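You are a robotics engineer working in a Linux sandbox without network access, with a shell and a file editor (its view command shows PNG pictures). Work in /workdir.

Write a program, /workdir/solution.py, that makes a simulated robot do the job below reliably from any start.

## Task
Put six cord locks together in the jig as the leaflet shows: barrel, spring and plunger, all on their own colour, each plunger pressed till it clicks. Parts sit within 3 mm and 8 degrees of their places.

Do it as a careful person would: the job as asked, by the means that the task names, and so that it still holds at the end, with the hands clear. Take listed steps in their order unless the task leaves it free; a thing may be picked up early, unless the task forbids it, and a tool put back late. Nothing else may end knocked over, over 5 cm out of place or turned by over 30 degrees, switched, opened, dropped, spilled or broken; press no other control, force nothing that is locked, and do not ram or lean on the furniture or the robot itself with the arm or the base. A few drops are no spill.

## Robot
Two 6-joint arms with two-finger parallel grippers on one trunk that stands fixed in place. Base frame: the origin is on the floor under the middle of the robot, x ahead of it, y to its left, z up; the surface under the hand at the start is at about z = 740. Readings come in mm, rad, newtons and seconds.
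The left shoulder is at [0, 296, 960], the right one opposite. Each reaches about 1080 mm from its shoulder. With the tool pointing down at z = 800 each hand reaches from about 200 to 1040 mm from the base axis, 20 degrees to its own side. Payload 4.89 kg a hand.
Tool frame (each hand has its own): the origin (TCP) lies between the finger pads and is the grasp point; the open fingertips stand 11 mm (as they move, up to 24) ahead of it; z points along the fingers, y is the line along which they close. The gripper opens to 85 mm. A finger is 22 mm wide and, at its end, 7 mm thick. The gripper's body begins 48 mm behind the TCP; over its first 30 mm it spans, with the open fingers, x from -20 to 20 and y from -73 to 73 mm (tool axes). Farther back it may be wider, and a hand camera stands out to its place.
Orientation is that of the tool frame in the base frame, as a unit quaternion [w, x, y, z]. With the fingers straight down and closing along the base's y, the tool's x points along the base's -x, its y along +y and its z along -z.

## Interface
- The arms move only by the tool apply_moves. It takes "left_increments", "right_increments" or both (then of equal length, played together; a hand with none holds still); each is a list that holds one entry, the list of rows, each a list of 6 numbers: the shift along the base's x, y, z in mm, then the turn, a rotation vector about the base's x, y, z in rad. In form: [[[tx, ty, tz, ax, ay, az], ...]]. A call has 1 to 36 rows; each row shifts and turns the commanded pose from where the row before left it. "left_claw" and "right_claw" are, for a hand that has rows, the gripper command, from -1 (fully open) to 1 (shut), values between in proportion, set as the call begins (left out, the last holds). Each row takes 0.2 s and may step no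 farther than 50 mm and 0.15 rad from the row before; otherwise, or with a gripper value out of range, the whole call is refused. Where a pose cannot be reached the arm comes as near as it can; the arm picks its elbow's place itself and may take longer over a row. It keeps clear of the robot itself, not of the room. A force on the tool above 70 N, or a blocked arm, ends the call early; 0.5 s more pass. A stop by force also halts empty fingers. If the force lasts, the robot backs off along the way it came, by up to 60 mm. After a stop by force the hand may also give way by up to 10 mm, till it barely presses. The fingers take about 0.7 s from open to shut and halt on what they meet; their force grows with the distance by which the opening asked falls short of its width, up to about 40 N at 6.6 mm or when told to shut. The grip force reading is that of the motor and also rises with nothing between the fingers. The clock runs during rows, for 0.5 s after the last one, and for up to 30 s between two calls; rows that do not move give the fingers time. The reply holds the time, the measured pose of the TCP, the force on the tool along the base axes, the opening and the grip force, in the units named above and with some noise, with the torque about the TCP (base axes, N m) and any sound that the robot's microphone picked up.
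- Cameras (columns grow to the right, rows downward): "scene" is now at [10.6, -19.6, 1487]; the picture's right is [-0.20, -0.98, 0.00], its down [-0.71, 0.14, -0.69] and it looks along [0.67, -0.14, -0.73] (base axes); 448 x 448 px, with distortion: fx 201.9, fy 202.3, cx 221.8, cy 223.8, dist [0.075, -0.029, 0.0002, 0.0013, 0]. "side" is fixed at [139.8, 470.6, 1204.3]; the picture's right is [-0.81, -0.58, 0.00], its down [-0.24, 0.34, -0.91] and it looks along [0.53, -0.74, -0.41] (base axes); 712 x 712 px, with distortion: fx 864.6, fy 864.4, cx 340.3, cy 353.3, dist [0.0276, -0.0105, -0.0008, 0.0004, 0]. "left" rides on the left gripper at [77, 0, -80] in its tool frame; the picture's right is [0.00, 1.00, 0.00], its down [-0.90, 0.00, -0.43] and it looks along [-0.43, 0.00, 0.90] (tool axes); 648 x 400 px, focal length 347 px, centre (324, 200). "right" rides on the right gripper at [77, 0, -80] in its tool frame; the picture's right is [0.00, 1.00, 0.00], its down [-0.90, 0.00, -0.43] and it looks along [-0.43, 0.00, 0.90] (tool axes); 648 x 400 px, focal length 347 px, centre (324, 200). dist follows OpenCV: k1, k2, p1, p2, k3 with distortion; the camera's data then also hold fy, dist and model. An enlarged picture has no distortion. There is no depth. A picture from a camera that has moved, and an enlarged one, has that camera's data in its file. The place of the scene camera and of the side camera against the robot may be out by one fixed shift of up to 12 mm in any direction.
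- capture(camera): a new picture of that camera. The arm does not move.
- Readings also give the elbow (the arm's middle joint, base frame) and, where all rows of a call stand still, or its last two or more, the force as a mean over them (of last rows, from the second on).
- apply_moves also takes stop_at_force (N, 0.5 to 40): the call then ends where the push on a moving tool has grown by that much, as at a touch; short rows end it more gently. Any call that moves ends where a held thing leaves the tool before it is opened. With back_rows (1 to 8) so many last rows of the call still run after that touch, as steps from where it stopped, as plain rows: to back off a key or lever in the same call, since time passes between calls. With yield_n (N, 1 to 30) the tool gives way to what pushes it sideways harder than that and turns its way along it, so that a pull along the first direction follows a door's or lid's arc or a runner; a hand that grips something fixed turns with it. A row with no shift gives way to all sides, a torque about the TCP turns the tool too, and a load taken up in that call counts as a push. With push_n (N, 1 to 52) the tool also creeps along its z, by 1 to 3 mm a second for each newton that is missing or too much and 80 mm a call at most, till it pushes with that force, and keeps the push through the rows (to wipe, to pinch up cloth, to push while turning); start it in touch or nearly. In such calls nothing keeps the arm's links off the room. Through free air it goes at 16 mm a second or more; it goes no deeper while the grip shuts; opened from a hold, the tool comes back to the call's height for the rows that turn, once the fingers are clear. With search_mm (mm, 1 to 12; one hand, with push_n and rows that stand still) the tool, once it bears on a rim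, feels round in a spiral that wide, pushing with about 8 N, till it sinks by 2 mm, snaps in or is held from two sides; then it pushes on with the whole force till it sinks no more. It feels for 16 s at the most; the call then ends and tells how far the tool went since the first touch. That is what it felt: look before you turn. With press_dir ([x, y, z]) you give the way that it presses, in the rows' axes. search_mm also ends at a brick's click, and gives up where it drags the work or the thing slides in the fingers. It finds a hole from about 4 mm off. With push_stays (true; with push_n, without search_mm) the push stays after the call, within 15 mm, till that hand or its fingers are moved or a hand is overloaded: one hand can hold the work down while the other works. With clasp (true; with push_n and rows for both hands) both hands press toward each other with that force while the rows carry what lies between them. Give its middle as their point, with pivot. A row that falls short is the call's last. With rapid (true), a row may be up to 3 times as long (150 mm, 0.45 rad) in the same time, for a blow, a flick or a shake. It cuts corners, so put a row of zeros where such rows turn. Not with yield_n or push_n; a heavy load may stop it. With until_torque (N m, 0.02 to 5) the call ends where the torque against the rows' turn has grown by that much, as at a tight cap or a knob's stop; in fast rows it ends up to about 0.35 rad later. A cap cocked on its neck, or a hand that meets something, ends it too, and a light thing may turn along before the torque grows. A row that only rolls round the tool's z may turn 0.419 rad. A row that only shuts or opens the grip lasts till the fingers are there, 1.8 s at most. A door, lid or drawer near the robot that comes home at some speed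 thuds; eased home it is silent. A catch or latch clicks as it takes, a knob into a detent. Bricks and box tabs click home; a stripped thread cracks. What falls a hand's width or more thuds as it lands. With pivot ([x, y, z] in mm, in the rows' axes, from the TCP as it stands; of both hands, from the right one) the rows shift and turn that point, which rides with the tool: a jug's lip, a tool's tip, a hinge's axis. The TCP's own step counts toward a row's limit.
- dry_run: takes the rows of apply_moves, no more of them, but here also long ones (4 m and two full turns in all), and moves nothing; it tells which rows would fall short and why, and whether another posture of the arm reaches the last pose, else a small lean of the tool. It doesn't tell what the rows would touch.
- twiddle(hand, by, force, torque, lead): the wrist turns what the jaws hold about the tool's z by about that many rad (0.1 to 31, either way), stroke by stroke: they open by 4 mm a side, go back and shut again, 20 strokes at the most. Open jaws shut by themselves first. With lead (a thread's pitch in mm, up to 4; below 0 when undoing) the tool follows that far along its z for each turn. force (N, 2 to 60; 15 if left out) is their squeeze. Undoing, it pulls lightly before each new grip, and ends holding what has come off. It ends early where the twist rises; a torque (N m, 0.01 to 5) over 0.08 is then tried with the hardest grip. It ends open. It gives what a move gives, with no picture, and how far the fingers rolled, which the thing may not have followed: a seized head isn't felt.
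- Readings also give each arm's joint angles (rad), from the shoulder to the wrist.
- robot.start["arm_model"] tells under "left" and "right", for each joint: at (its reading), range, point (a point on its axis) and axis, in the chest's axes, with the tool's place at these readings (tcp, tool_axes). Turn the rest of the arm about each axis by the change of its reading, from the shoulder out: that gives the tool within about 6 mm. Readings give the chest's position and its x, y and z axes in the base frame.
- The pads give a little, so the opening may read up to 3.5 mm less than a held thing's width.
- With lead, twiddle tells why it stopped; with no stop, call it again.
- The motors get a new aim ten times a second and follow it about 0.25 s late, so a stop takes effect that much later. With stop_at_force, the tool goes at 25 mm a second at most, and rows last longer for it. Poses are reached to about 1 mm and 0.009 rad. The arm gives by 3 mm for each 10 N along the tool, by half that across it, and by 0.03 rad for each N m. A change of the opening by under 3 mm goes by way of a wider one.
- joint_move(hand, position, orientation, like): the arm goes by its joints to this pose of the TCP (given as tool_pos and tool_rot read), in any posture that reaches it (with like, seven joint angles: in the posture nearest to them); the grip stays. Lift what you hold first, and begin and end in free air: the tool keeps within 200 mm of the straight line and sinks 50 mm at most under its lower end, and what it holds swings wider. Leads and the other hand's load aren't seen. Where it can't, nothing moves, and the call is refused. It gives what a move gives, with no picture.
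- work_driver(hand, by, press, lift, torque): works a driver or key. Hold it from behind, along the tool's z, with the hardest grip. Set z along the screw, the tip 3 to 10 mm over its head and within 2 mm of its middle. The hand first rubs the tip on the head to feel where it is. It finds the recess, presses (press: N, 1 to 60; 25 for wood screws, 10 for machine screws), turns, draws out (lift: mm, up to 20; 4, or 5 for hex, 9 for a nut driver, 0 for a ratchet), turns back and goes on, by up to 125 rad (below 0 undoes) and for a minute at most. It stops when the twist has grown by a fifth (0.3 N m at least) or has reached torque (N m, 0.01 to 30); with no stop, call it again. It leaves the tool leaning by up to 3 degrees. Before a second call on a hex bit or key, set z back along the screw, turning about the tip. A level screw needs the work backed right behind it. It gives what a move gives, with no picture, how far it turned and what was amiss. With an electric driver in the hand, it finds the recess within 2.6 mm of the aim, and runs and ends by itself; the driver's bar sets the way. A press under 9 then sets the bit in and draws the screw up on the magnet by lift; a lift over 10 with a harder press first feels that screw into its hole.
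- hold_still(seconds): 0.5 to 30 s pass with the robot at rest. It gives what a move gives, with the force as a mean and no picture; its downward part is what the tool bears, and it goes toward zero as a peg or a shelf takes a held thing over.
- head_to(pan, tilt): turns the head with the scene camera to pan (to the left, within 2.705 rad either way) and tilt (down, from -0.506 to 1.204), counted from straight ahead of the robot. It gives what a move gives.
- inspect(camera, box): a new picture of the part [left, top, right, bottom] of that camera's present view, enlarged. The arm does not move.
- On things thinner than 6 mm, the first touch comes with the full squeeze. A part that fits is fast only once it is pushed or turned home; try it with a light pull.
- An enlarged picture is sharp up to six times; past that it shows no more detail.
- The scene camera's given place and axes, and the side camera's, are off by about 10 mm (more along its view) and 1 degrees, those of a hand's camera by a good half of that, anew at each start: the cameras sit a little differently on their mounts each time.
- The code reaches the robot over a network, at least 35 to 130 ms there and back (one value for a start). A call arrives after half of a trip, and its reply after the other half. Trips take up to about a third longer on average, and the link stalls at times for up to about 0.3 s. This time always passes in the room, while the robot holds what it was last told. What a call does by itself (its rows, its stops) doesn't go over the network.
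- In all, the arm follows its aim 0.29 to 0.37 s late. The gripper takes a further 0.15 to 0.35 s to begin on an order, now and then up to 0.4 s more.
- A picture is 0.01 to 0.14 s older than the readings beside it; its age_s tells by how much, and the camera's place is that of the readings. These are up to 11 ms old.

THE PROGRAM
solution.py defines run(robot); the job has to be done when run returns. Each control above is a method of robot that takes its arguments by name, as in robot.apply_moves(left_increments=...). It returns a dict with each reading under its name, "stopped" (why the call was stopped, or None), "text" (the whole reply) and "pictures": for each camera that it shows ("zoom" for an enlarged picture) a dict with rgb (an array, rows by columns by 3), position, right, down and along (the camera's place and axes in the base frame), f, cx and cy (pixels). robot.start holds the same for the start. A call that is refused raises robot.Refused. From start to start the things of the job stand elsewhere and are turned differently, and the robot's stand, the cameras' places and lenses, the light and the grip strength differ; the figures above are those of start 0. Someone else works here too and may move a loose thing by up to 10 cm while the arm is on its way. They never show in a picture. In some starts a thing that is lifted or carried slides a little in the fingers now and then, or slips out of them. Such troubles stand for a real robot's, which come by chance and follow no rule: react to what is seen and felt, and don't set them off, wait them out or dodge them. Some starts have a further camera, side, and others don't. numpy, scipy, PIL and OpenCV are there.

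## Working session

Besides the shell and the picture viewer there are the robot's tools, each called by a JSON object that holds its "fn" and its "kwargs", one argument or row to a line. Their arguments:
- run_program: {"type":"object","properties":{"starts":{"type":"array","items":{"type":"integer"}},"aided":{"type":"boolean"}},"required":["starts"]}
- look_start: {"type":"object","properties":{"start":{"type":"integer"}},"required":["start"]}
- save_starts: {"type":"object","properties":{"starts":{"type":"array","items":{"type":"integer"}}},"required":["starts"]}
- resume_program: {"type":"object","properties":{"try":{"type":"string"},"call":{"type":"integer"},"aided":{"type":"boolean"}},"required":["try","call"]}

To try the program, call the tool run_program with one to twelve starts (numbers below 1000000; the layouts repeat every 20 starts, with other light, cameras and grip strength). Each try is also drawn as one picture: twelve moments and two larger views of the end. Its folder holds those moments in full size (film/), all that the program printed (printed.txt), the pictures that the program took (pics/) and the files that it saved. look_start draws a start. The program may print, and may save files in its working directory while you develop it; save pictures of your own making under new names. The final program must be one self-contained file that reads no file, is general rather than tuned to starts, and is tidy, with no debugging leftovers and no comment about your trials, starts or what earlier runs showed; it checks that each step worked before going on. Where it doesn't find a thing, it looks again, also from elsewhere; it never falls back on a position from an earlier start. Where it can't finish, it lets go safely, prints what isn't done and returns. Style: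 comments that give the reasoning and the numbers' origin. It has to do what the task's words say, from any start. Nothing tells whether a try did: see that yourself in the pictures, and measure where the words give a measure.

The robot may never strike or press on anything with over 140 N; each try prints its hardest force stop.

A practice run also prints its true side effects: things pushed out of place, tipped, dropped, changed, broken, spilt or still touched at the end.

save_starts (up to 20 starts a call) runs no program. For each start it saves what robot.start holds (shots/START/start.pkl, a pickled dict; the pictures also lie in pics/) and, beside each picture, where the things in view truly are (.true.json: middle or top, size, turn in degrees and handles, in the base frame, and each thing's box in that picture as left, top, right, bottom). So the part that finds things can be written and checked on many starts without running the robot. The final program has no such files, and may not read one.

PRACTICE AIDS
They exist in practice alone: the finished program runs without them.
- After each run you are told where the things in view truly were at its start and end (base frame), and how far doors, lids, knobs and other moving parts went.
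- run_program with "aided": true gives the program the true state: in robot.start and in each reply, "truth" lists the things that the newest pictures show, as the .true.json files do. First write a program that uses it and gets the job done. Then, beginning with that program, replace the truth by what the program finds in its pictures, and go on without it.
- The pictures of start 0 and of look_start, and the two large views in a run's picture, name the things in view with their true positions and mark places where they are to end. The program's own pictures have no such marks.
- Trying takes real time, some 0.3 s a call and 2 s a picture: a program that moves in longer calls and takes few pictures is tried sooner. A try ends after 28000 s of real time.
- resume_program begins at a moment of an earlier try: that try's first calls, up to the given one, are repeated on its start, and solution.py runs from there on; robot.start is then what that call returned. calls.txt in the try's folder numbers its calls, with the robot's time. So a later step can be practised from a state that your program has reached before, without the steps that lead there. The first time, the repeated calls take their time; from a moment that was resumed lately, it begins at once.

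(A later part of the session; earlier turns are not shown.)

```bash
cd /workdir; cat src/30_jig.py src/40_parts.py
```

```text
# ------------------------------------------------------------------- the jig and the camera's mount

def level_grid(frame, x_range, y_range, z, cell):
    """Base-frame points of a level grid in a frame; the rows run along its x."""
    x, y = np.meshgrid(np.arange(*x_range, cell), np.arange(*y_range, cell), indexing="ij")
    return to_world(frame, np.stack([x, y, np.full_like(x, z)], -1))


def match_pattern(sample, pattern, frame, reach, yaws, cell):
    """Slide and turn a level pattern near a frame. Gives the best correlation and its pose.

    `sample(points)` tells what is seen at points, `pattern(x, y)` what is expected within 100 mm
    of the pattern's middle. Both give NaN where they have nothing to say.
    """
    span = (-reach - 100, reach + 100 + cell / 2)
    seen = sample(level_grid(frame, span, span, 0, cell))
    known = np.isfinite(seen).astype(np.float32)
    seen = np.nan_to_num(seen)
    near = level_grid(np.eye(4), (-100, 100 + cell / 2), (-100, 100 + cell / 2), 0, cell)
    best = (0.0, frame)
    for yaw in yaws:
        expected = pattern(*to_local(flat_pose(0, 0, 0, yaw), near)[..., :2].transpose(2, 0, 1))
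        used = np.isfinite(expected).astype(np.float32)
        expected = np.nan_to_num(expected).astype(np.float32)
        n, a, b, aa, bb, ab = (cv2.matchTemplate(u, v, cv2.TM_CCORR).astype(float) for u, v in (
            (known, used), (seen, used), (known, expected),
            (seen ** 2, used), (known, expected ** 2), (seen, expected)))
        spread = np.sqrt(np.maximum((n * aa - a * a) * (n * bb - b * b), 0)) + 1e-3 * n * n + 1
        score = np.where(n > 0.6 * used.sum(), (n * ab - a * b) / spread * np.sqrt(abs(n) / used.sum()), 0)
        row, column = np.unravel_index(score.argmax(), score.shape)
        if score[row, column] > best[0]:
            best = (score[row, column], frame @ flat_pose(row * cell - reach, column * cell - reach, 0, yaw))
    return best


def jig_pattern(x, y):
    """The jig's top in the darkest colour channel: a pale plate, dark pockets and labels, wood."""
    column = y - 52 * np.clip(np.round(y / 52), -1, 1)
    pocket = np.hypot(abs(x) - POCKET_ROWS[1], np.maximum(abs(column) - 4, 0)) < 11
    sticker = (abs(x) < LABEL_HALF[0]) & (abs(column) < LABEL_HALF[1])
    plate = (abs(x) < JIG_HALF[0]) & (abs(y) < JIG_HALF[1])
    around = (abs(x) < JIG_HALF[0] + 14) & (abs(y) < JIG_HALF[1] + 6)
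    return np.where(around, plate & ~pocket & ~sticker, np.nan)


def match_jig(picture, jig, reach, yaws, cell):
    """Look for the jig near a guess of its pose. Gives (correlation, pose)."""
    score, top = match_pattern(lambda points: picture.sample(picture.rgb.min(2), points), jig_pattern,
                               shifted(jig, JIG_TOP * UP), reach, yaws, cell)
    return score, shifted(top, -JIG_TOP * UP)


def find_edges(picture, image, pixels, normals, reach):
    """Where an image falls most steeply along each normal, within `reach` pixels, and by how much."""
    steps = np.arange(-np.ceil(reach) - 2, np.ceil(reach) + 2.1, 0.5)
    line = (pixels[:, None] + steps[:, None] * normals[:, None])[..., ::-1].transpose(2, 0, 1)
    known = np.where(picture.hidden, np.nan, image.astype(np.float32))
    profile = map_coordinates(known, line, order=1, cval=np.nan)
    fall = profile[:, :-6] - profile[:, 6:]  # over 3 pixels, the width of a blurred edge
    peak = np.nan_to_num(fall, nan=-np.inf).argmax(1).clip(2, fall.shape[1] - 3)
    before, at, after = (fall[np.arange(len(fall)), peak + k] for k in (-2, 0, 2))
    offset = steps[peak + 3] + np.clip((after - before) / (2 * np.maximum(2 * at - before - after, 1e-6)), -1, 1)
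    found = np.isfinite(offset) & (at >= np.maximum(before, after))
    return pixels + np.nan_to_num(offset)[:, None] * normals, np.where(found, at, 0)


def jig_edges(picture, jig, reach):
    """The labels' edges and the plate's skyline in a picture: (jig points, pixels, normals)."""
    rim, outward = rectangle_edges(JIG_HALF, 5, 3)
    skyline = np.sum((to_local(jig, picture.eye) - rim) * outward, 1) < -15  # no side face shows there
    sticker, normals = rectangle_edges(LABEL_HALF, 2, 3)
    points = np.vstack([rim[skyline]] + [sticker + (0, y, 0) for y in POCKET_COLUMNS]) + JIG_TOP * UP
    darker = np.vstack([outward[skyline]] + [-normals] * 3)
    pixels = picture.pixels(to_world(jig, points))
    tangent = picture.pixels(to_world(jig, points + np.cross(UP, darker))) - pixels
    normals = unit(tangent[:, ::-1] * (1, -1))
    normals *= np.sign(np.sum(normals * (picture.pixels(to_world(jig, points + darker)) - pixels), 1))[:, None]
    found, fall = find_edges(picture, picture.rgb.min(2), pixels, normals, reach * picture.scale(jig[:3, 3]))
    clear = fall > 0.4 * np.percentile(fall, 80)
    return points[clear], found[clear], normals[clear]


def solve_mount(pictures, jig):
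    """The camera's mount error and the jig's pose from several views. Also the misfit, in pixels.

    A mount error turns with the hand while the jig stays, so views at several yaws and tilts
    tell the two apart.
    """
    matches = [(picture, *match_jig(picture, jig, 20, np.arange(-4, 4.1) * DEG, 1.0)) for picture in pictures]
    sightings = [(picture, jig_edges(picture, seen, 2.0)) for picture, score, seen in matches if score > 0.5]
    if len(sightings) < len(pictures):
        return np.zeros(6), jig, np.inf

    def misfit(changes):
        errors = []
        for view, (points, found, normals) in sightings:
            view.remount(changes[:6])
            errors.append(np.sum((view.pixels(to_world(jig @ flat_pose(*changes[6:]), points)) - found) * normals, 1))
        return np.concatenate(errors)

    spread = np.array([6, 6, 6, DEG, DEG, DEG, 20, 20, 10, 4 * DEG])  # the mount is off by 6 mm, 1 degree
    for _ in range(2):
        changes = robust_fit(misfit, spread, np.geomspace(8, 0.4, 12))
        typical = np.median(abs(misfit(changes)))
        sightings = [(view, jig_edges(view, jig @ flat_pose(*changes[6:]), 1.0)) for view, _ in sightings]
    return changes[:6], jig @ flat_pose(*changes[6:]), typical


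def spot_jig(robot):
    """The jig's pose to within 40 mm, from the head camera; the head turns until it shows."""
    ahead = flat_pose(600, -100, NOMINAL_TABLE, 0)
    for pan in (None, -0.4, 0.0, 0.4):
        if pan is not None:
            robot.head_to(pan=pan, tilt=0.9)
        shot = robot.inspect(camera="scene", box=[74, 74, 374, 374])["pictures"]["zoom"]
        score, jig = match_jig(Picture(shot), ahead, 400, np.arange(-30, 31, 5) * DEG, 4.0)
        if score > 0.55:
            return jig
    raise Stuck("the jig is nowhere in view")


def calibrate(hand, jig):
    """Measure the hand camera's mount and colour cast on the jig. Gives its pose and a picture."""
    for distance in (210, 240, 190):
        hand.move(viewing_pose(tool_pose((0, 0, 0), 0), jig[:3, 3], distance + 100), rest=2)
        _, jig = match_jig(hand.picture(), jig, 80, np.arange(-8, 8.1, 2) * DEG, 2.0)
        middle, pictures = to_world(jig, JIG_TOP * UP), []
        for yaw, tilt, across in ((-90, 15, 0), (-90, -15, 0), (90, -15, 0), (90, 15, 0),
                                  (0, -15, 0), (0, 10, 150), (0, 10, -150), (0, 15, 0)):
            turned = flat_pose(0, 0, 0, yaw * DEG) @ tool_pose((0, 0, 0), 0, (0, tilt * DEG))
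            hand.move(viewing_pose(turned, middle, distance, across), rest=2)
            pictures.append(hand.picture(middle, 170))
        mount_error, measured, misfit = solve_mount(pictures, jig)
        if misfit < 0.6:
            picture = pictures[-1]
            bare = to_world(measured, list(product((-45, -11, 11, 45), (-72, -26, 26, 72), [JIG_TOP])))
            plate = np.nanmedian(picture.sample(picture.rgb, bare[None])[0], 0)
            hand.mount_error, hand.balance = mount_error, plate.mean() / plate
            picture.balance = hand.balance
            return measured, picture
    raise Stuck("the jig could not be measured")
# ------------------------------------------------------------------------- the parts and their poses

def oval(length, width, z):
    """Points round a level oval with flat sides; it is a circle if length and width are equal."""
    angles = (np.arange(32) + 0.5) * np.pi / 16
    x = np.cos(angles) * width / 2 + np.sign(np.cos(angles)) * (length - width) / 2
    return np.c_[x, np.sin(angles) * width / 2, np.full(32, z)]


class Shape:
    """Oval slabs (length, width, bottom, top, chamfer) about a part's middle; z is up in the lock."""

    def __init__(self, name, *slabs, grip, seated):
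        self.name, self.slabs = name, slabs
        self.grip = grip  # how far down the fingertips best reach
        self.seated = seated  # the height of its middle over the table when it is in its place
        self.length, self.width, _, self.top, _ = slabs[-1]
        self.hulls = [np.vstack([oval(length - 2 * inset, width - 2 * inset, z) for inset, z in (
            (chamfer, bottom), (0, bottom + chamfer), (0, top - chamfer), (chamfer, top))])
            for length, width, bottom, top, chamfer in slabs]
        self.points = np.vstack(self.hulls)


BARREL = Shape("barrel", (28, 20, -18, 18, 1.0), grip=15, seated=24)
SPRING = Shape("spring", (9.4, 9.4, -10, 10, 0.3), grip=8, seated=18)
PLUNGER = Shape("plunger", (21, 13, -14, 8, 1.0), (25, 17, 6, 14, 1.0), grip=9, seated=43)
STEPS = (BARREL, SPRING, PLUNGER)
RIM = BARREL.seated + BARREL.top
COLOURS = ("red", "blue", "black")

# The middle of the spring's wire: a right-handed helix of seven turns, the outer two closed.
COIL = np.array([(4.25 * np.cos(2 * np.pi * turn), 4.25 * np.sin(2 * np.pi * turn),
                  np.interp(turn, (-3.5, -2.5, 2.5, 3.5), (-9.55, -8.85, 8.85, 9.55))) for turn in within(3.5, 1 / 24)])


@dataclass(eq=False)
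class Part:
    shape: Shape
    colour: str
    pose: np.ndarray
    parked: bool = False  # whether the hand has stood it on a free place

    def __str__(self):
        return f"{self.colour} {self.shape.name}"

    @property
    def middle(self):
        return self.pose[:3, 3]

    @property
    def foot(self):
        return to_world(self.pose, self.shape.points)[:, 2].min()

    @property
    def tilt(self):
        return np.arccos(np.clip(self.pose[2, 2], -1, 1))

    def at(self, pose):
        return Part(self.shape, self.colour, pose)

    def distance(self, points):
        """How far points lie outside the part."""
        x, y, z = np.moveaxis(to_local(self.pose, points), -1, 0)
        return np.min([slab_distance(np.hypot(np.maximum(abs(x) - (length - width) / 2, 0), y) - width / 2,
                                     np.maximum(z - top, bottom - z))
                       for length, width, bottom, top, _ in self.shape.slabs], 0)

    def gap(self, other):
        """About how far apart two parts are; below zero where they overlap."""
        return min(a.distance(np.vstack([b.middle, to_world(b.pose, b.shape.points)])).min()
                   for a, b in ((self, other), (other, self)))

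    def outline(self, picture):
        """Points of the part, in its own frame, that form its outline; the outline's normals."""
        seen = [picture.pixels(to_world(self.pose, hull)).astype(np.float32) for hull in self.shape.hulls]
        corners = [cv2.convexHull(pixels, returnPoints=False)[:, 0] for pixels in seen]
        polygons = [pixels[order] for pixels, order in zip(seen, corners)]
        points, normals = [], []
        for hull, order, polygon in zip(self.shape.hulls, corners, polygons):
            sides = np.roll(polygon, -1, 0) - polygon
            run = np.r_[0, np.cumsum(np.linalg.norm(sides, axis=1))]
            for place in np.interp(np.linspace(0, run[-1], 72, endpoint=False), run, np.arange(len(run))):
                k, t = int(place), place % 1
                pixel = (polygon[k] + t * sides[k]).tolist()
                if all(other is polygon or cv2.pointPolygonTest(other, pixel, False) < 0 for other in polygons):
                    points.append((1 - t) * hull[order[k]] + t * hull[order[(k + 1) % len(order)]])
                    normals.append(sides[k, ::-1] * (1, -1))
        return np.array(points), unit(np.array(normals))


def slab_distance(beside, above):
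    """The distance to a prism, from the distances beyond its side and beyond its end."""
    return np.hypot(np.maximum(beside, 0), np.maximum(above, 0)) + np.minimum(np.maximum(beside, above), 0)


def disc(diameter):
    return cv2.getStructuringElement(cv2.MORPH_ELLIPSE, (2 * int(diameter / 2) + 1,) * 2)


def wires(picture, scale):
    """From 0 to 1, how much each pixel lies on a line as thin as a spring's wire, bluish or dark."""
    red, _, blue = picture.channels()
    thin = disc(max(1.8 * scale, 5))
    lines = np.maximum(cv2.morphologyEx(blue, cv2.MORPH_TOPHAT, thin), cv2.morphologyEx(red, cv2.MORPH_BLACKHAT, thin))
    return np.minimum(lines / 0.2, 1)


def likeness(picture, colour, scale):
    """From 0 to 1, how much each pixel looks like a part of this colour, at `scale` pixels a mm.

    Each ramp runs from the most that wood, trays and shadows show to the least that a part shows.
    """
    red, green, blue = channels = picture.channels()
    if colour == "red":
        return np.interp(np.log(red / green), (0.4, 0.8), (0, 1))
    if colour == "blue":
        return np.interp(np.log(blue / red), (0.1, 0.5), (0, 1))
    if colour == "black":  # dark and, unlike a shadow on wood, without a hue
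        return np.interp(0.7 * np.log(channels.min(0)) - 1.7 * np.log(channels.max(0)), (-0.3, 1.0), (0, 1))
    # Closing fills a spring's coil, 8 mm wide inside; opening then removes single lines such as edges.
    lines = np.interp(wires(picture, scale), (0.3, 1), (0, 255)).astype(np.uint8)
    return cv2.morphologyEx(cv2.morphologyEx(lines, cv2.MORPH_CLOSE, disc(8.5 * scale)), cv2.MORPH_OPEN, disc(5 * scale)) / 255


def attitude(yaw, tilt):
    return flat_pose(0, 0, 0, yaw * DEG) @ pose_of(turn=(tilt * DEG, 0, 0))


def match_coil(pictures, middle, attitudes, shifts, rolls=16):
    """Try a spring in several attitudes at several shifts. Gives the best correlation and its pose."""
    def sharpened(image, scale):
        image = image.astype(np.float32)
        return cv2.GaussianBlur(image, (0, 0), 0.25 * scale) - cv2.GaussianBlur(image, (0, 0), 1.2 * scale)

    views = []
    for picture in pictures:
        scale = picture.scale(middle)
        steps = (picture.pixels(middle + shifts) - picture.pixels(middle)).round().astype(int)
        views.append((picture, scale, sharpened(wires(picture, scale), scale) * ~picture.hidden,
                      steps.min(0), steps - steps.min(0), np.ptp(steps, axis=0)))
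    best = (0.0, shifted(attitudes[0], middle))
    for turned, roll in product(attitudes, np.arange(rolls) * 2 * np.pi / rolls):
        score = 0
        for picture, scale, image, first, steps, span in views:
            line = picture.pixels(middle + to_world(turned @ flat_pose(0, 0, 0, roll), COIL))
            corner, size = np.floor(line.min(0) - 2 * scale), (np.ptp(line, axis=0) + 4 * scale).astype(int)
            drawn = cv2.polylines(np.zeros(size[::-1], np.uint8), [((line - corner) * 16).astype(np.int32)],
                                  False, 255, max(int(0.8 * scale), 1), cv2.LINE_AA, 4)
            window = cv2.warpAffine(image, np.c_[np.eye(2), -corner - first], (size + span).tolist())
            score += cv2.matchTemplate(window, sharpened(drawn, scale), cv2.TM_CCORR_NORMED)[steps[:, 1], steps[:, 0]]
        if score.max() / len(views) > best[0]:
            best = (score.max() / len(views), shifted(turned, middle + shifts[score.argmax()]))
    return best


def fit_outline(part, views, spread, reaches, axes=None):
    """Move a part till its outline lies on the edges in some (picture, likeness) views.

    `spread` is how far it may be off along and about some axes (its own, if none are given), and
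    `reaches` how far to look for the edges in each round. Gives the share of the unhidden outline
    that then lies on an edge, and the part's pose.
    """
    def moved(changes):
        shift, turn = changes.reshape(2, 3) @ (part.pose if axes is None else axes)[:3, :3].T
        return pose_of(part.middle + shift, turn) @ shifted(part.pose, -part.middle)

    def misfit(changes):
        pose = moved(changes)
        return np.concatenate([np.sum((picture.pixels(to_world(pose, points)) - found) * normals, 1) / scale
                               for picture, scale, points, found, normals in sightings])

    for reach in reaches:
        sightings, visible = [], 0
        for picture, image in views:
            points, normals = part.outline(picture)
            scale = picture.scale(part.middle)
            found, fall = find_edges(picture, image, picture.pixels(to_world(part.pose, points)),
                                     normals, reach * scale)
            visible += np.isfinite(picture.sample(image, to_world(part.pose, points)[None])).sum()
            sightings.append((picture, scale, points[fall > 0.15], found[fall > 0.15], normals[fall > 0.15]))
        changes = robust_fit(misfit, np.array(spread), [reach / 2, reach / 4])
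        agreeing = np.sum(abs(misfit(changes)) < 0.6)
        part = part.at(moved(changes))
    return agreeing / max(visible, 30), part.pose


def opening_shows(barrel, pictures):
    """How well the bore and the cord's holes, 11 mm from the open end, show where they should."""
    marks = [((0, 0, 18), (12.3, 0, 18), (0, 0, 1))] + [((0, y, 7), (0, y, -7), (0, y / 10, 0)) for y in (-10, 10)]
    total = 0.0
    for picture, (hole, solid, normal) in product(pictures, marks):
        if unit(to_local(barrel.pose, picture.eye) - hole) @ normal > 0.3:
            patch = np.array(list(product((-1, 0, 1), repeat=3))) * (1 - np.abs(normal))
            spots = to_world(barrel.pose, [hole + 2.5 * patch, solid + 0.5 * patch])
            inside, beside = np.log(picture.sample(picture.rgb.max(2), spots) + 6)
            total += np.nan_to_num(np.mean(abs(inside - np.median(beside))) - 0.15)
    return total


def recognise_spring(pictures, spot):
    """The spring near a spot, standing or lying; None if there is none."""
    attitudes = [np.eye(4)] + [attitude(yaw, 90) for yaw in range(0, 180, 15)]
    _, pose = match_coil(pictures, spot, attitudes, lattice(within(7, 0.5), within(7, 0.5), np.arange(-9, 16, 0.7)), 8)
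    # Lying, one end may be propped up on a rim.
    attitudes = [np.eye(4)] if pose[2, 2] > 0.5 else [
        attitude(yaw_of(pose) / DEG + yaw, tilt) for yaw, tilt in product(within(7.5, 2.5), (90, 75, 105))]
    score, pose = match_coil(pictures, pose[:3, 3], attitudes, lattice(*[within(1.2, 0.2)] * 3))
    return Part(SPRING, "steel", pose) if score > 0.37 else None  # a spring gives about 0.5, print or a screw 0.3


def recognise_plastic(pictures, colour, spot):
    """The barrel or plunger of a colour near a spot, in any position; None if there is none."""
    views = [(picture, likeness(picture, colour, picture.scale(spot))) for picture in pictures]
    # Begin at the point that lies deepest in the coloured blobs of all views.
    offsets = lattice(within(16, 1), within(16, 1), np.arange(-12, 29))
    depth = np.exp(-np.sum((offsets / 40) ** 2, 1))
    for picture, image in views:
        smooth = cv2.GaussianBlur(image, (0, 0), 8 * picture.scale(spot))
        depth *= np.nan_to_num(picture.sample(smooth, (spot + offsets).reshape(33, -1, 3)).ravel())
    fits = []
    for shape, tilt in ((BARREL, 0), (BARREL, 90), (PLUNGER, 0), (PLUNGER, 90), (PLUNGER, 180)):
        # Standing, a part can only be turned; lying, one end may be propped up as well.
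        spread = (5, 5, 5, *np.array((10, 25, 2) if tilt == 90 else (0.1, 0.1, 25)) * DEG)
        for yaw in range(0, 360 if (shape, tilt) == (PLUNGER, 90) else 180, 45):
            guess = Part(shape, colour, shifted(attitude(yaw, tilt), spot + offsets[depth.argmax()]))
            fits.append((*fit_outline(guess, views, spread, (6, 4, 3, 1.5, 1.2)), shape))
    share, pose, shape = max(fits, key=lambda fit: fit[0])
    ends = [Part(shape, colour, pose @ attitude(0, flip)) for flip in ((0, 180) if shape is BARREL else (0,))]
    return max(ends, key=lambda part: opening_shows(part, pictures)) if share > 0.5 else None  # other things reach 0.4


def confirm(part, picture, tolerance):
    """A part, shifted level to fit a new picture; None unless it shows within `tolerance` mm."""
    if part.shape is SPRING:
        score, pose = match_coil([picture], part.middle, [shifted(part.pose, -part.middle)],
                                 lattice(within(4, 0.1), within(4, 0.1), 0))
    else:
        view = picture, likeness(picture, part.colour, picture.scale(part.middle))
        score, pose = fit_outline(part, [view], (2, 2, 0.01, 1e-4, 1e-4, 1e-4), (3, 1.5, 1.2), np.eye(4))
    shows = score > (0.3 if part.shape is SPRING else 0.45)
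    return part.at(pose) if shows and np.linalg.norm(pose[:3, 3] - part.middle) < tolerance else None


def look_into(barrel, picture):
    """What a barrel holds, seen from above: "nothing", a "spring" in its well, or "something" else."""
    channels = picture.channels()
    bore = to_world(barrel.pose, lattice(within(7, 0.4), within(4.8, 0.4), BARREL.top))[None]
    rim = to_world(barrel.pose, oval(25, 17, BARREL.top))[None]
    # An open bore is at most half as bright as the rim; steel in it is paler than any of the plastics.
    if np.median(picture.sample(channels.max(0), bore)) > 0.75 * np.median(picture.sample(channels.max(0), rim)):
        return "something"
    if np.ptp(np.percentile(picture.sample(channels.min(0), bore), (50, 95))) < 0.28:
        return "nothing"
    score, _ = match_coil([picture], barrel.middle + (SPRING.seated - BARREL.seated) * UP, [np.eye(4)],
                          lattice(within(1.2, 0.1), within(1.2, 0.1), 0))
    return "spring" if score > 0.48 else "something"  # a spring gives 0.6, the well's edge alone 0.35


def slide(held, before, after):
    """How far a part, given in the tool's frame, has slid between two pictures from the hand.

    The directions of edges are compared, as they stay when the light or the background changes.
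    """
    def edges(picture, shifts):
        tool = picture.nominal @ np.linalg.inv(CAMERA)
        scale = picture.scale(to_world(tool, held.middle))
        image = cv2.GaussianBlur(np.log(picture.rgb.astype(np.float32) + 12), (0, 0), 0.12 * scale)
        slope = (np.gradient(image, axis=0) + 1j * np.gradient(image, axis=1)) * scale
        doubled = np.sum(slope ** 2, 2) / (np.sum(abs(slope) ** 2, 2) + 0.16)  # 0.16 damps the grain
        image = np.dstack([doubled.real, doubled.imag])
        seen = picture.sample(image - cv2.GaussianBlur(image, (0, 0), scale), to_world(tool, face + shifts[:, None]))
        return unit(np.nan_to_num(seen).reshape(len(shifts), -1) + 1e-9)

    shape = held.shape
    if shape is SPRING:
        face = held.middle + lattice(0, within(3.5, 0.5), within(12, 0.3))
    else:
        face = held.middle + lattice(within(15, 0.3), within(12, 0.6), -shape.top)
        face = face[held.distance(face) < 0.8]
    shifts = lattice(within(6, 0.25), 0, within(6, 0.5))
    match = edges(after, shifts) @ edges(before, np.zeros((1, 3)))[0]
    return np.linalg.norm(shifts[match.argmax()]) if match.max() > 0.25 else np.inf
```

```bash
cd /workdir; cat src/50_bench.py src/60_plan.py
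```

```text
# ------------------------------------------------------------------------------- the map of the bench

CELL = 2.0
MAP_X, MAP_Y = (-380, 236), (-540, 500)  # the hand's range round the jig, in the jig's frame
CLUTTER_TOP = 15.0  # no tray's rim is higher
BLOCK = (34, 66, 14)  # half sizes and height of the wooden block with six holes
TABS = (14, 93, 6)  # the same for the tabs and screws that hold the jig down


def block_pattern(x, y):
    """The wooden block is told from the table only by its holes: d 10, at pitches of 34 and 44."""
    hole = np.hypot(abs(x) - 17, y - 44 * np.clip(np.round(y / 44), -1, 1)) < 5
    return np.where((abs(x) < 30) & (abs(y) < 60), ~hole, np.nan)


def tints(picture):
    red, green, blue = picture.channels()
    return np.log(np.dstack([red / green, blue / green]))


def mean_view(pictures, images, points):
    """The mean of what the pictures' images show at a 2-D array of points; NaN if none sees it."""
    seen = np.array([picture.sample(image, points) for picture, image in zip(pictures, images)])
    count = np.isfinite(seen).sum(0)
    return np.where(count > 0, np.nansum(seen, 0) / np.maximum(count, 1), np.nan).astype(np.float32)


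def distance_map(mask):
    """The distance from each cell to a mask, in mm; below zero inside it."""
    return CELL * np.where(mask, 0.5 - distance_transform_edt(mask), distance_transform_edt(~mask) - 0.5)


def opened(mask, diameter):
    """A mask of cells without the bits that are narrower than `diameter` mm."""
    return cv2.morphologyEx(mask.astype(np.uint8), cv2.MORPH_OPEN, disc(diameter / CELL)) > 0


class Bench:
    """Where the parts are, and what else the hand has to keep clear of."""

    def __init__(self, jig, overviews):
        self.jig, self.height, self.overviews = jig, jig[2, 3], overviews
        self.loose, self.seated = [], []
        beside = to_world(jig, rectangle_edges((70, 110), 4, 0)[0])[None]
        self.wood = np.nanmedian(mean_view(overviews, map(tints, overviews), beside)[0], 0)
        self.map_table([])

    def add(self, part):
        """Note a loose part, if one was found. It replaces whatever was thought to be in its place."""
        if part is not None:
            self.loose = [other for other in self.loose if other.gap(part) > -2] + [part]
        return part is not None

    def grid(self, z):
        return level_grid(self.jig, MAP_X, MAP_Y, z, CELL)

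    def read(self, field, points):
        cells = (to_local(self.jig, points)[..., :2] - (MAP_X[0], MAP_Y[0])) / CELL
        return map_coordinates(field, np.moveaxis(cells, -1, 0), order=1, mode="nearest")

    def wood_share(self, pictures, z):
        """For each cell at a height, the share of the views that see bare wood through it."""
        images = []
        for picture in pictures:
            redder, bluer = abs(tints(picture) - self.wood).transpose(2, 0, 1)
            images.append((bluer < 0.17) & ((redder < 0.12) | (picture.rgb[..., 0] > 245)))  # red clips in sunlight
        return mean_view(pictures, images, self.grid(z))

    def map_table(self, pictures):
        """Find the table top. Where it ends, behind the jig or to its right, something tall may stand."""
        wood = ~opened(~opened(self.wood_share(self.overviews + pictures, 0) > 0.2, 10), 32)  # parts leave no bays
        x, y = np.arange(*MAP_X, CELL), np.arange(*MAP_Y, CELL)
        far = np.max(np.where(wood, x[:, None], -np.inf), 0)
        # The leaflet stands askew by up to 35 mm; wood that ends much nearer only ends at a tray.
        far = np.clip(far, np.median(far[abs(y) < 150]) - 35, x[-2])
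        right = np.median(y[wood.argmax(1)][abs(x) < 100])
        low = (x[:, None] <= far) & (y >= right)
        self.table = low & np.maximum.accumulate(wood, 0)
        self.tall = distance_map(~low)
        # The leaflet leans back by 68 mm for each 100 of height; bottles and boxes stand beyond 215.
        self.taller = distance_map((x[:, None] > np.clip(215, far, far + 60)) | (y < right))

    def leeway(self, points):
        """How near some points come to the wall, the leaflet or what stands beside it."""
        height = np.clip((points[:, 2] - self.height) / 100, 0, 1)
        return np.min((1 - height) * self.read(self.tall, points) + height * self.read(self.taller, points))

    def map_clutter(self, pictures):
        """Find the trays' rims, the block and whatever else is neither wood nor a known part."""
        for picture, part in product(pictures, self.loose + self.seated):
            picture.hide(to_world(part.pose, part.shape.points), 2)
        self.boxes = [(self.jig, (*JIG_HALF, JIG_TOP)), (self.jig, TABS)]
        wood = self.wood_share(pictures, 10)
        self.bare = distance_map(~(wood >= 0.3) | ~self.table)
        other = (wood < 0.3) & self.table & (self.box_distance(self.grid(0)) > 5)
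        self.clutter = distance_map(opened(other, 6) & (self.bare > -16))  # farther in lies a tray's floor
        shades = [np.log(picture.channels()[0]) for picture in pictures]
        shades = [shade - cv2.GaussianBlur(shade, (0, 0), 10) for shade in shades]
        score, block = match_pattern(lambda points: 100 * mean_view(pictures, shades, points), block_pattern,
                                     shifted(self.jig, BLOCK[2] * UP), 260, np.arange(-90, 90, 3) * DEG, CELL)
        if score > 0.6:
            self.boxes.append((shifted(block, -BLOCK[2] * UP), BLOCK))

    def spots(self, pictures, colour):
        """Places where all views show something of a colour, the likeliest first."""
        images = [likeness(picture, colour, 1.2) for picture in pictures]
        blur, least = (2.5, 0.15) if colour == "steel" else (5, 0.4)
        votes = np.max([cv2.GaussianBlur(np.nan_to_num(mean_view(pictures, images, self.grid(z))), (0, 0), blur / CELL)
                        for z in (8, 16, 24)], 0)
        grid = self.grid(12)
        x, y, _ = abs(to_local(self.jig, grid)).transpose(2, 0, 1)
        votes[(x < 12) & (y < JIG_HALF[1])] *= 0.4  # the labels and their print get many votes too
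        peaks = (votes > least) & (votes == cv2.dilate(votes, disc(20 / CELL))) & self.table & (self.tall > 5)
        return grid[peaks][np.argsort(-votes[peaks])]

    def box_distance(self, points):
        distances = []
        for pose, (half_x, half_y, top) in self.boxes:
            x, y, z = np.moveaxis(to_local(pose, points), -1, 0)
            distances.append(slab_distance(slab_distance(abs(x) - half_x, abs(y) - half_y), z - top))
        return np.min(distances, 0)

    def room(self, points, but=None):
        """How near some points come to the jig, the clutter or any part but one."""
        distances = [self.box_distance(points),
                     slab_distance(self.read(self.clutter, points), points[:, 2] - self.height - CLUTTER_TOP)]
        low, high = points.min(0) - 30, points.max(0) + 30
        distances += [part.distance(points) for part in self.loose + self.seated
                      if part is not but and np.all((low < part.middle) & (part.middle < high))]
        return np.min(distances)
# ----------------------------------------------------------------------------- paths, views and grasps

HEADROOM = 62.0  # over the table; a finished lock, the highest thing on it, measures 57
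CARRY = HEADROOM + 26  # a held barrel hangs 21 mm below the fingertips
LEANS = (0, 15, -15, 25, -25, 35, -35, 45, -45, 55, -55)  # degrees


@dataclass
class Grasp:
    part: Part
    hold: np.ndarray  # the tool's pose in the part's frame
    width: float
    opening: float
    goal: np.ndarray  # the pose that the part is to be brought to
    cost: float = 0.0


def pinches(part):
    """Ways to shut the fingers on a part: (line, width, points of contact 0.5 mm apart, cost)."""
    shape, axis = part.shape, part.pose[:3, 2]
    ways = []
    for (length, width, bottom, top, _), turn in product(shape.slabs, range(0, 360, 15 if shape is SPRING else 90)):
        line = (part.pose @ attitude(turn, 0))[:3, 1]
        # Flat sides turn a part true to the fingers, so they are better than round ends.
        round_ends = turn % 180 > 0 and length > width
        ways.append((line, length if round_ends else width, np.arange(bottom + 1, top - 0.9, 0.5)[:, None] * axis,
                     0.8 * round_ends))
    if abs(axis[2]) < 0.5:
        across = within(shape.slabs[0][1] / 2 - 1, 0.5)[:, None] * unit(np.cross(axis, UP))
        ways += [(side * axis, 2 * shape.top, across, 0.8) for side in (-1, 1)]
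    return [way for way in ways if abs(way[0][2]) < 0.4]


def tip_height(tools, widths):
    """The height of the lowest corner of the open fingertips, for many tool poses."""
    x, y, z, height = tools[:, 2].T
    return height + tip_depth(20) * z - 11 * abs(x) - (widths / 2 + 11) * abs(y)


def holds_on(part, leans):
    """Ways to hold a part, leaning sideways or not: the tool's poses, the widths gripped, and costs."""
    points = to_world(part.pose, part.shape.points) - part.middle
    aside, rise, _ = lattice(within(21, 1.5), np.arange(*np.percentile(points[:, 2], (0, 100)), 1.5), 0).T
    found = []
    for (line, width, contact, cost), lean in product(pinches(part), leans):
        level = unit(np.cross(line, UP))
        upward = np.cross(level, line)
        tool = pose_of(turn=lean * DEG * line)
        tool[:3, :3] = tool[:3, :3] @ np.c_[-level, line, -upward]
        tool[:3, 3] = -tip_depth(width) * tool[:3, 2]
        tips = np.outer(aside, level) + np.outer(rise - tip_height(tool[None], width), upward / upward[2])
        x, _, z = np.moveaxis((contact - tips[:, None]) @ tool[:3, :3], -1, 0)
        shares = np.clip(np.minimum(11 - abs(x), -z) / 4, 0, 1)  # contact counts fully 4 mm inside the pads
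        firm = shares.sum(1) / 2
        off_centre = (abs(np.sum(shares * x, 1)) + abs(shares @ contact @ level)) / np.maximum(2 * firm, 1)
        costs = (cost + np.maximum(6 - firm, 0) / 3 + off_centre / 12
                 + abs(points[:, 2].max() - rise - part.shape.grip) / 15)
        # A plunger can be held by its stem only where the fingers stay clear of its head.
        x, _, z = np.moveaxis((points[abs(points @ line) > width / 2 + 0.5] - tips[:, None]) @ tool[:3, :3], -1, 0)
        usable = (firm > 2) & ~np.any((abs(x) < 12) & (z < 1), 1)
        found += [(shifted(tool, part.middle + tip), width, cost) for tip, cost in zip(tips[usable], costs[usable])]
    return map(np.array, zip(*found))


@cache
def viewpoints():
    """Poses that show the origin from 14 to 50 degrees off the vertical, their rays, and costs."""
    leans = [(0, 0)] + [size * DEG * np.array([np.cos(way), np.sin(way)])
                        for size in (15, 30, 45) for way in np.arange(8) * np.pi / 4]
    tools = np.array([viewing_pose(tool_pose((0, 0, 0), yaw, lean), np.zeros(3), distance, across) for
                      yaw, lean, distance, across in product(np.arange(8) * np.pi / 4, leans, (215, 280), (-170, 0, 170))])
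    eyes = (tools @ CAMERA)[:, :3, 3]
    slant = np.arccos(unit(eyes)[:, 2])
    costs = abs(slant - 28 * DEG) + (np.linalg.norm(eyes, axis=1) - 215) / 60
    usable = abs(slant - 32 * DEG) < 18 * DEG
    return tools[usable], unit(eyes)[usable], costs[usable]


def resting_poses(part, tilt, places):
    """Poses, at all yaws, in which a part rests at a tilt on some places."""
    # Turned over about its own x, an upside-down part comes to lie on its flat side.
    axis = unit(np.cross(UP, part.pose[:3, 2])) if 1e-4 < part.tilt < 170 * DEG else part.pose[:3, 0]
    turned = pose_of(turn=(tilt - part.tilt) * axis) @ shifted(part.pose, -part.middle)
    return [flat_pose(*(place - part.at(turned).foot * UP), yaw * DEG) @ turned
            for place, yaw in product(places, range(0, 360, 30))]


class Planner:
    """Chooses poses and paths that the arm reaches without touching anything."""

    def __init__(self, hand, bench):
        self.hand, self.bench = hand, bench

    def fits(self, tool, opening):
        """Whether the arm reaches a pose with its links clear of the table, the wall and the leaflet."""
        solution = self.hand.linkage.solve(tool)
        if solution is None or any(min(a[2], b[2]) - radius < self.bench.height + HEADROOM
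                                   for a, b, radius in solution[1][:-1]):
            return False
        bodies = [(np.linspace(a, b, 6), radius + 10) for a, b, radius in solution[1]]
        bodies.append((to_world(tool, hand_points(round(opening))), 5))
        return all(self.bench.leeway(points) > margin for points, margin in bodies)

    def height(self, tool, opening):
        return to_world(tool, hand_points(round(opening)))[:, 2].min() - self.bench.height

    def above(self, tool, opening):
        """A pose raised to where a held part passes over everything."""
        return shifted(tool, max(CARRY - self.height(tool, opening), 0) * UP)

    def passable(self, start, end, opening):
        return all(self.fits(pose, opening) and self.height(pose, opening) > HEADROOM
                   for pose in self.hand.linkage.path(start, end)[::-1])

    def home(self, tool):
        """The upright pose over the jig with a tool's yaw; the hand can turn freely there."""
        return tool_pose(to_world(self.bench.jig, (-20, 0, CARRY + 30)), yaw_and_lean(tool)[0])

    def reaches(self, tool, opening):
        return (self.fits(tool, opening) and self.fits(self.home(tool), opening)
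                and self.passable(self.home(tool), self.above(tool, opening), opening))

    def route(self, goal):
        """Paths to a pose that the arm reaches: straight if that is clear, else by way of the jig."""
        start, direct = self.hand.pose, self.passable(self.hand.pose, goal, self.hand.opening)
        stops = [start, goal] if direct else [start, self.home(start), self.home(goal), goal]
        return [self.hand.linkage.path(a, b) for a, b in zip(stops, stops[1:])]

    def effort(self, tools):
        """A cost for leaning the tool and, much less, for turning it from where it is."""
        return 3 * np.arccos(np.clip(-tools[..., 2, 2], -1, 1)) - 0.1 * tools[..., :3, 0] @ self.hand.pose[:3, 0]

    def viewpoint(self, point, earlier):
        """A pose that shows a point obliquely and, if the arm can, 35 degrees away from earlier views."""
        tools, rays, costs = viewpoints()
        for picture in earlier:
            apart = np.arccos(np.clip(rays @ unit(picture.eye - point), -1, 1))
            costs = costs + np.interp(apart, np.array([15, 20, 35]) * DEG, (1e3, 3, 0))
        costs = costs + self.effort(tools)
        for k in np.argsort(costs)[:np.sum(costs < 100)]:
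            tool = shifted(tools[k], point)
            if self.height(tool, OPEN) > HEADROOM + 5 and self.reaches(tool, OPEN):
                return tool
        return None

    def room(self, tool, width, opening, part):
        """How near the hand comes to anything but a part while it opens or shuts on it."""
        points = to_world(tool, np.vstack([hand_points(round(width)), hand_points(round(opening))]))
        return self.bench.room(points[points[:, 2] < points[:, 2].min() + HEADROOM + 10], part)

    def grasp(self, part, goals, leans):
        """The best grasp that brings a part to one of some equally tilted poses, or None."""
        tools, widths, costs = holds_on(part, leans)
        holds = np.linalg.inv(part.pose) @ tools
        # At the goal, the part has to meet the floor before the fingers do.
        usable = tip_height(goals[0] @ holds, widths) > part.at(goals[0]).foot + 0.8
        for ends in (tools, goals[0] @ holds):
            costs = costs + self.effort(ends) / 2
            usable &= (-ends[:, 2, 2] > np.cos(62 * DEG)) & (abs(ends[:, 2, 1]) < 0.4)
            usable &= (ends @ CAMERA)[:, 2, 3] > self.bench.height + 36  # its housing reaches 25 mm lower
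        best, least, hopeless = None, np.inf, set()
        for k in np.flatnonzero(usable)[np.argsort(costs[usable])]:
            tool, hold, width, way = tools[k], holds[k], widths[k], tools[k, :3, :3].tobytes()
            if costs[k] >= least or way in hopeless:
                continue
            # Wide open fingers forgive more, narrow ones fit into tighter places.
            cost, opening = min((np.interp(self.room(tool, width, width + play, part), (1.1, 1.2, 4), (1e3, 1.4, 0))
                                 + costs[k] + (14 - play) / 20, width + play) for play in (14, 7))
            if cost < min(least, 100):
                ends = sorted(goals, key=lambda goal: -round((goal @ hold)[:3, 1] @ tool[:3, 1], 3))
                goal = next((goal for goal in (ends if self.reaches(tool, opening) else ())
                             if self.room(goal @ hold, width, width + 7, part) > 0.5
                             and self.reaches(goal @ hold, width + 7)), None)
                if goal is None:
                    hopeless.add(way)
                else:
                    best, least = Grasp(part, hold, width, opening, goal, cost), cost
        return best

    def free_places(self):
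        """Up to three points on bare stretches of the table near the jig, where the hand can work."""
        bench, places = self.bench, []
        points = bench.grid(0)[::5, ::5].reshape(-1, 3)
        free = np.min([bench.read(bench.bare, points), bench.box_distance(points)]
                      + [other.distance(points + 5 * UP) for other in bench.loose], 0)
        score = np.minimum(free, 45) - np.linalg.norm(points - bench.jig[:3, 3], axis=1) / 30
        for point in points[np.argsort(-score)[:300]]:
            if len(places) < 3 and all(np.linalg.norm(point - place) > 60 for place in places):
                if all(self.reaches(tool_pose(point + 40 * UP, yaw * DEG), 45) for yaw in (-90, 0, 90)):
                    places.append(point)
        if not places:
            raise Stuck("there is no free place on the table")
        return places

    def stand_up(self, part, places):
        """A grasp that stands a part on one of some places, or None. A spring may stand on either end."""
        tilts = (0, np.pi) if part.shape is SPRING and part.tilt > 45 * DEG else (0,)
        grasps = [self.grasp(part, resting_poses(part, tilt, places), LEANS) for tilt in tilts]
        return min(filter(None, grasps), key=lambda grasp: grasp.cost, default=None)

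    def ferry(self, part):
        """A grasp that stands a part on a free place, or lays it where it can then be stood up; or None."""
        places = self.free_places()
        grasp = self.stand_up(part, places)
        for place in places:
            if grasp is None and part.tilt > 45 * DEG:
                goals = [goal for goal in resting_poses(part, 90 * DEG, [place]) if self.stand_up(part.at(goal), places)]
                grasp = self.grasp(part, goals, LEANS) if goals else None
        return grasp

    def overhead(self, point):
        """A pose that shows a point from straight above, or None."""
        turns = [flat_pose(0, 0, 0, yaw) @ tool_pose((0, 0, 0), 0, (0, 17.3 * DEG))  # 17.3: the ray's own slant
                 for yaw in (yaw_and_lean(self.hand.pose)[0], 0, 90 * DEG, -90 * DEG)]
        tools = [viewing_pose(turned, point, 165) for turned in turns]
        return next((tool for tool in tools if self.reaches(tool, self.hand.opening)), None)
```

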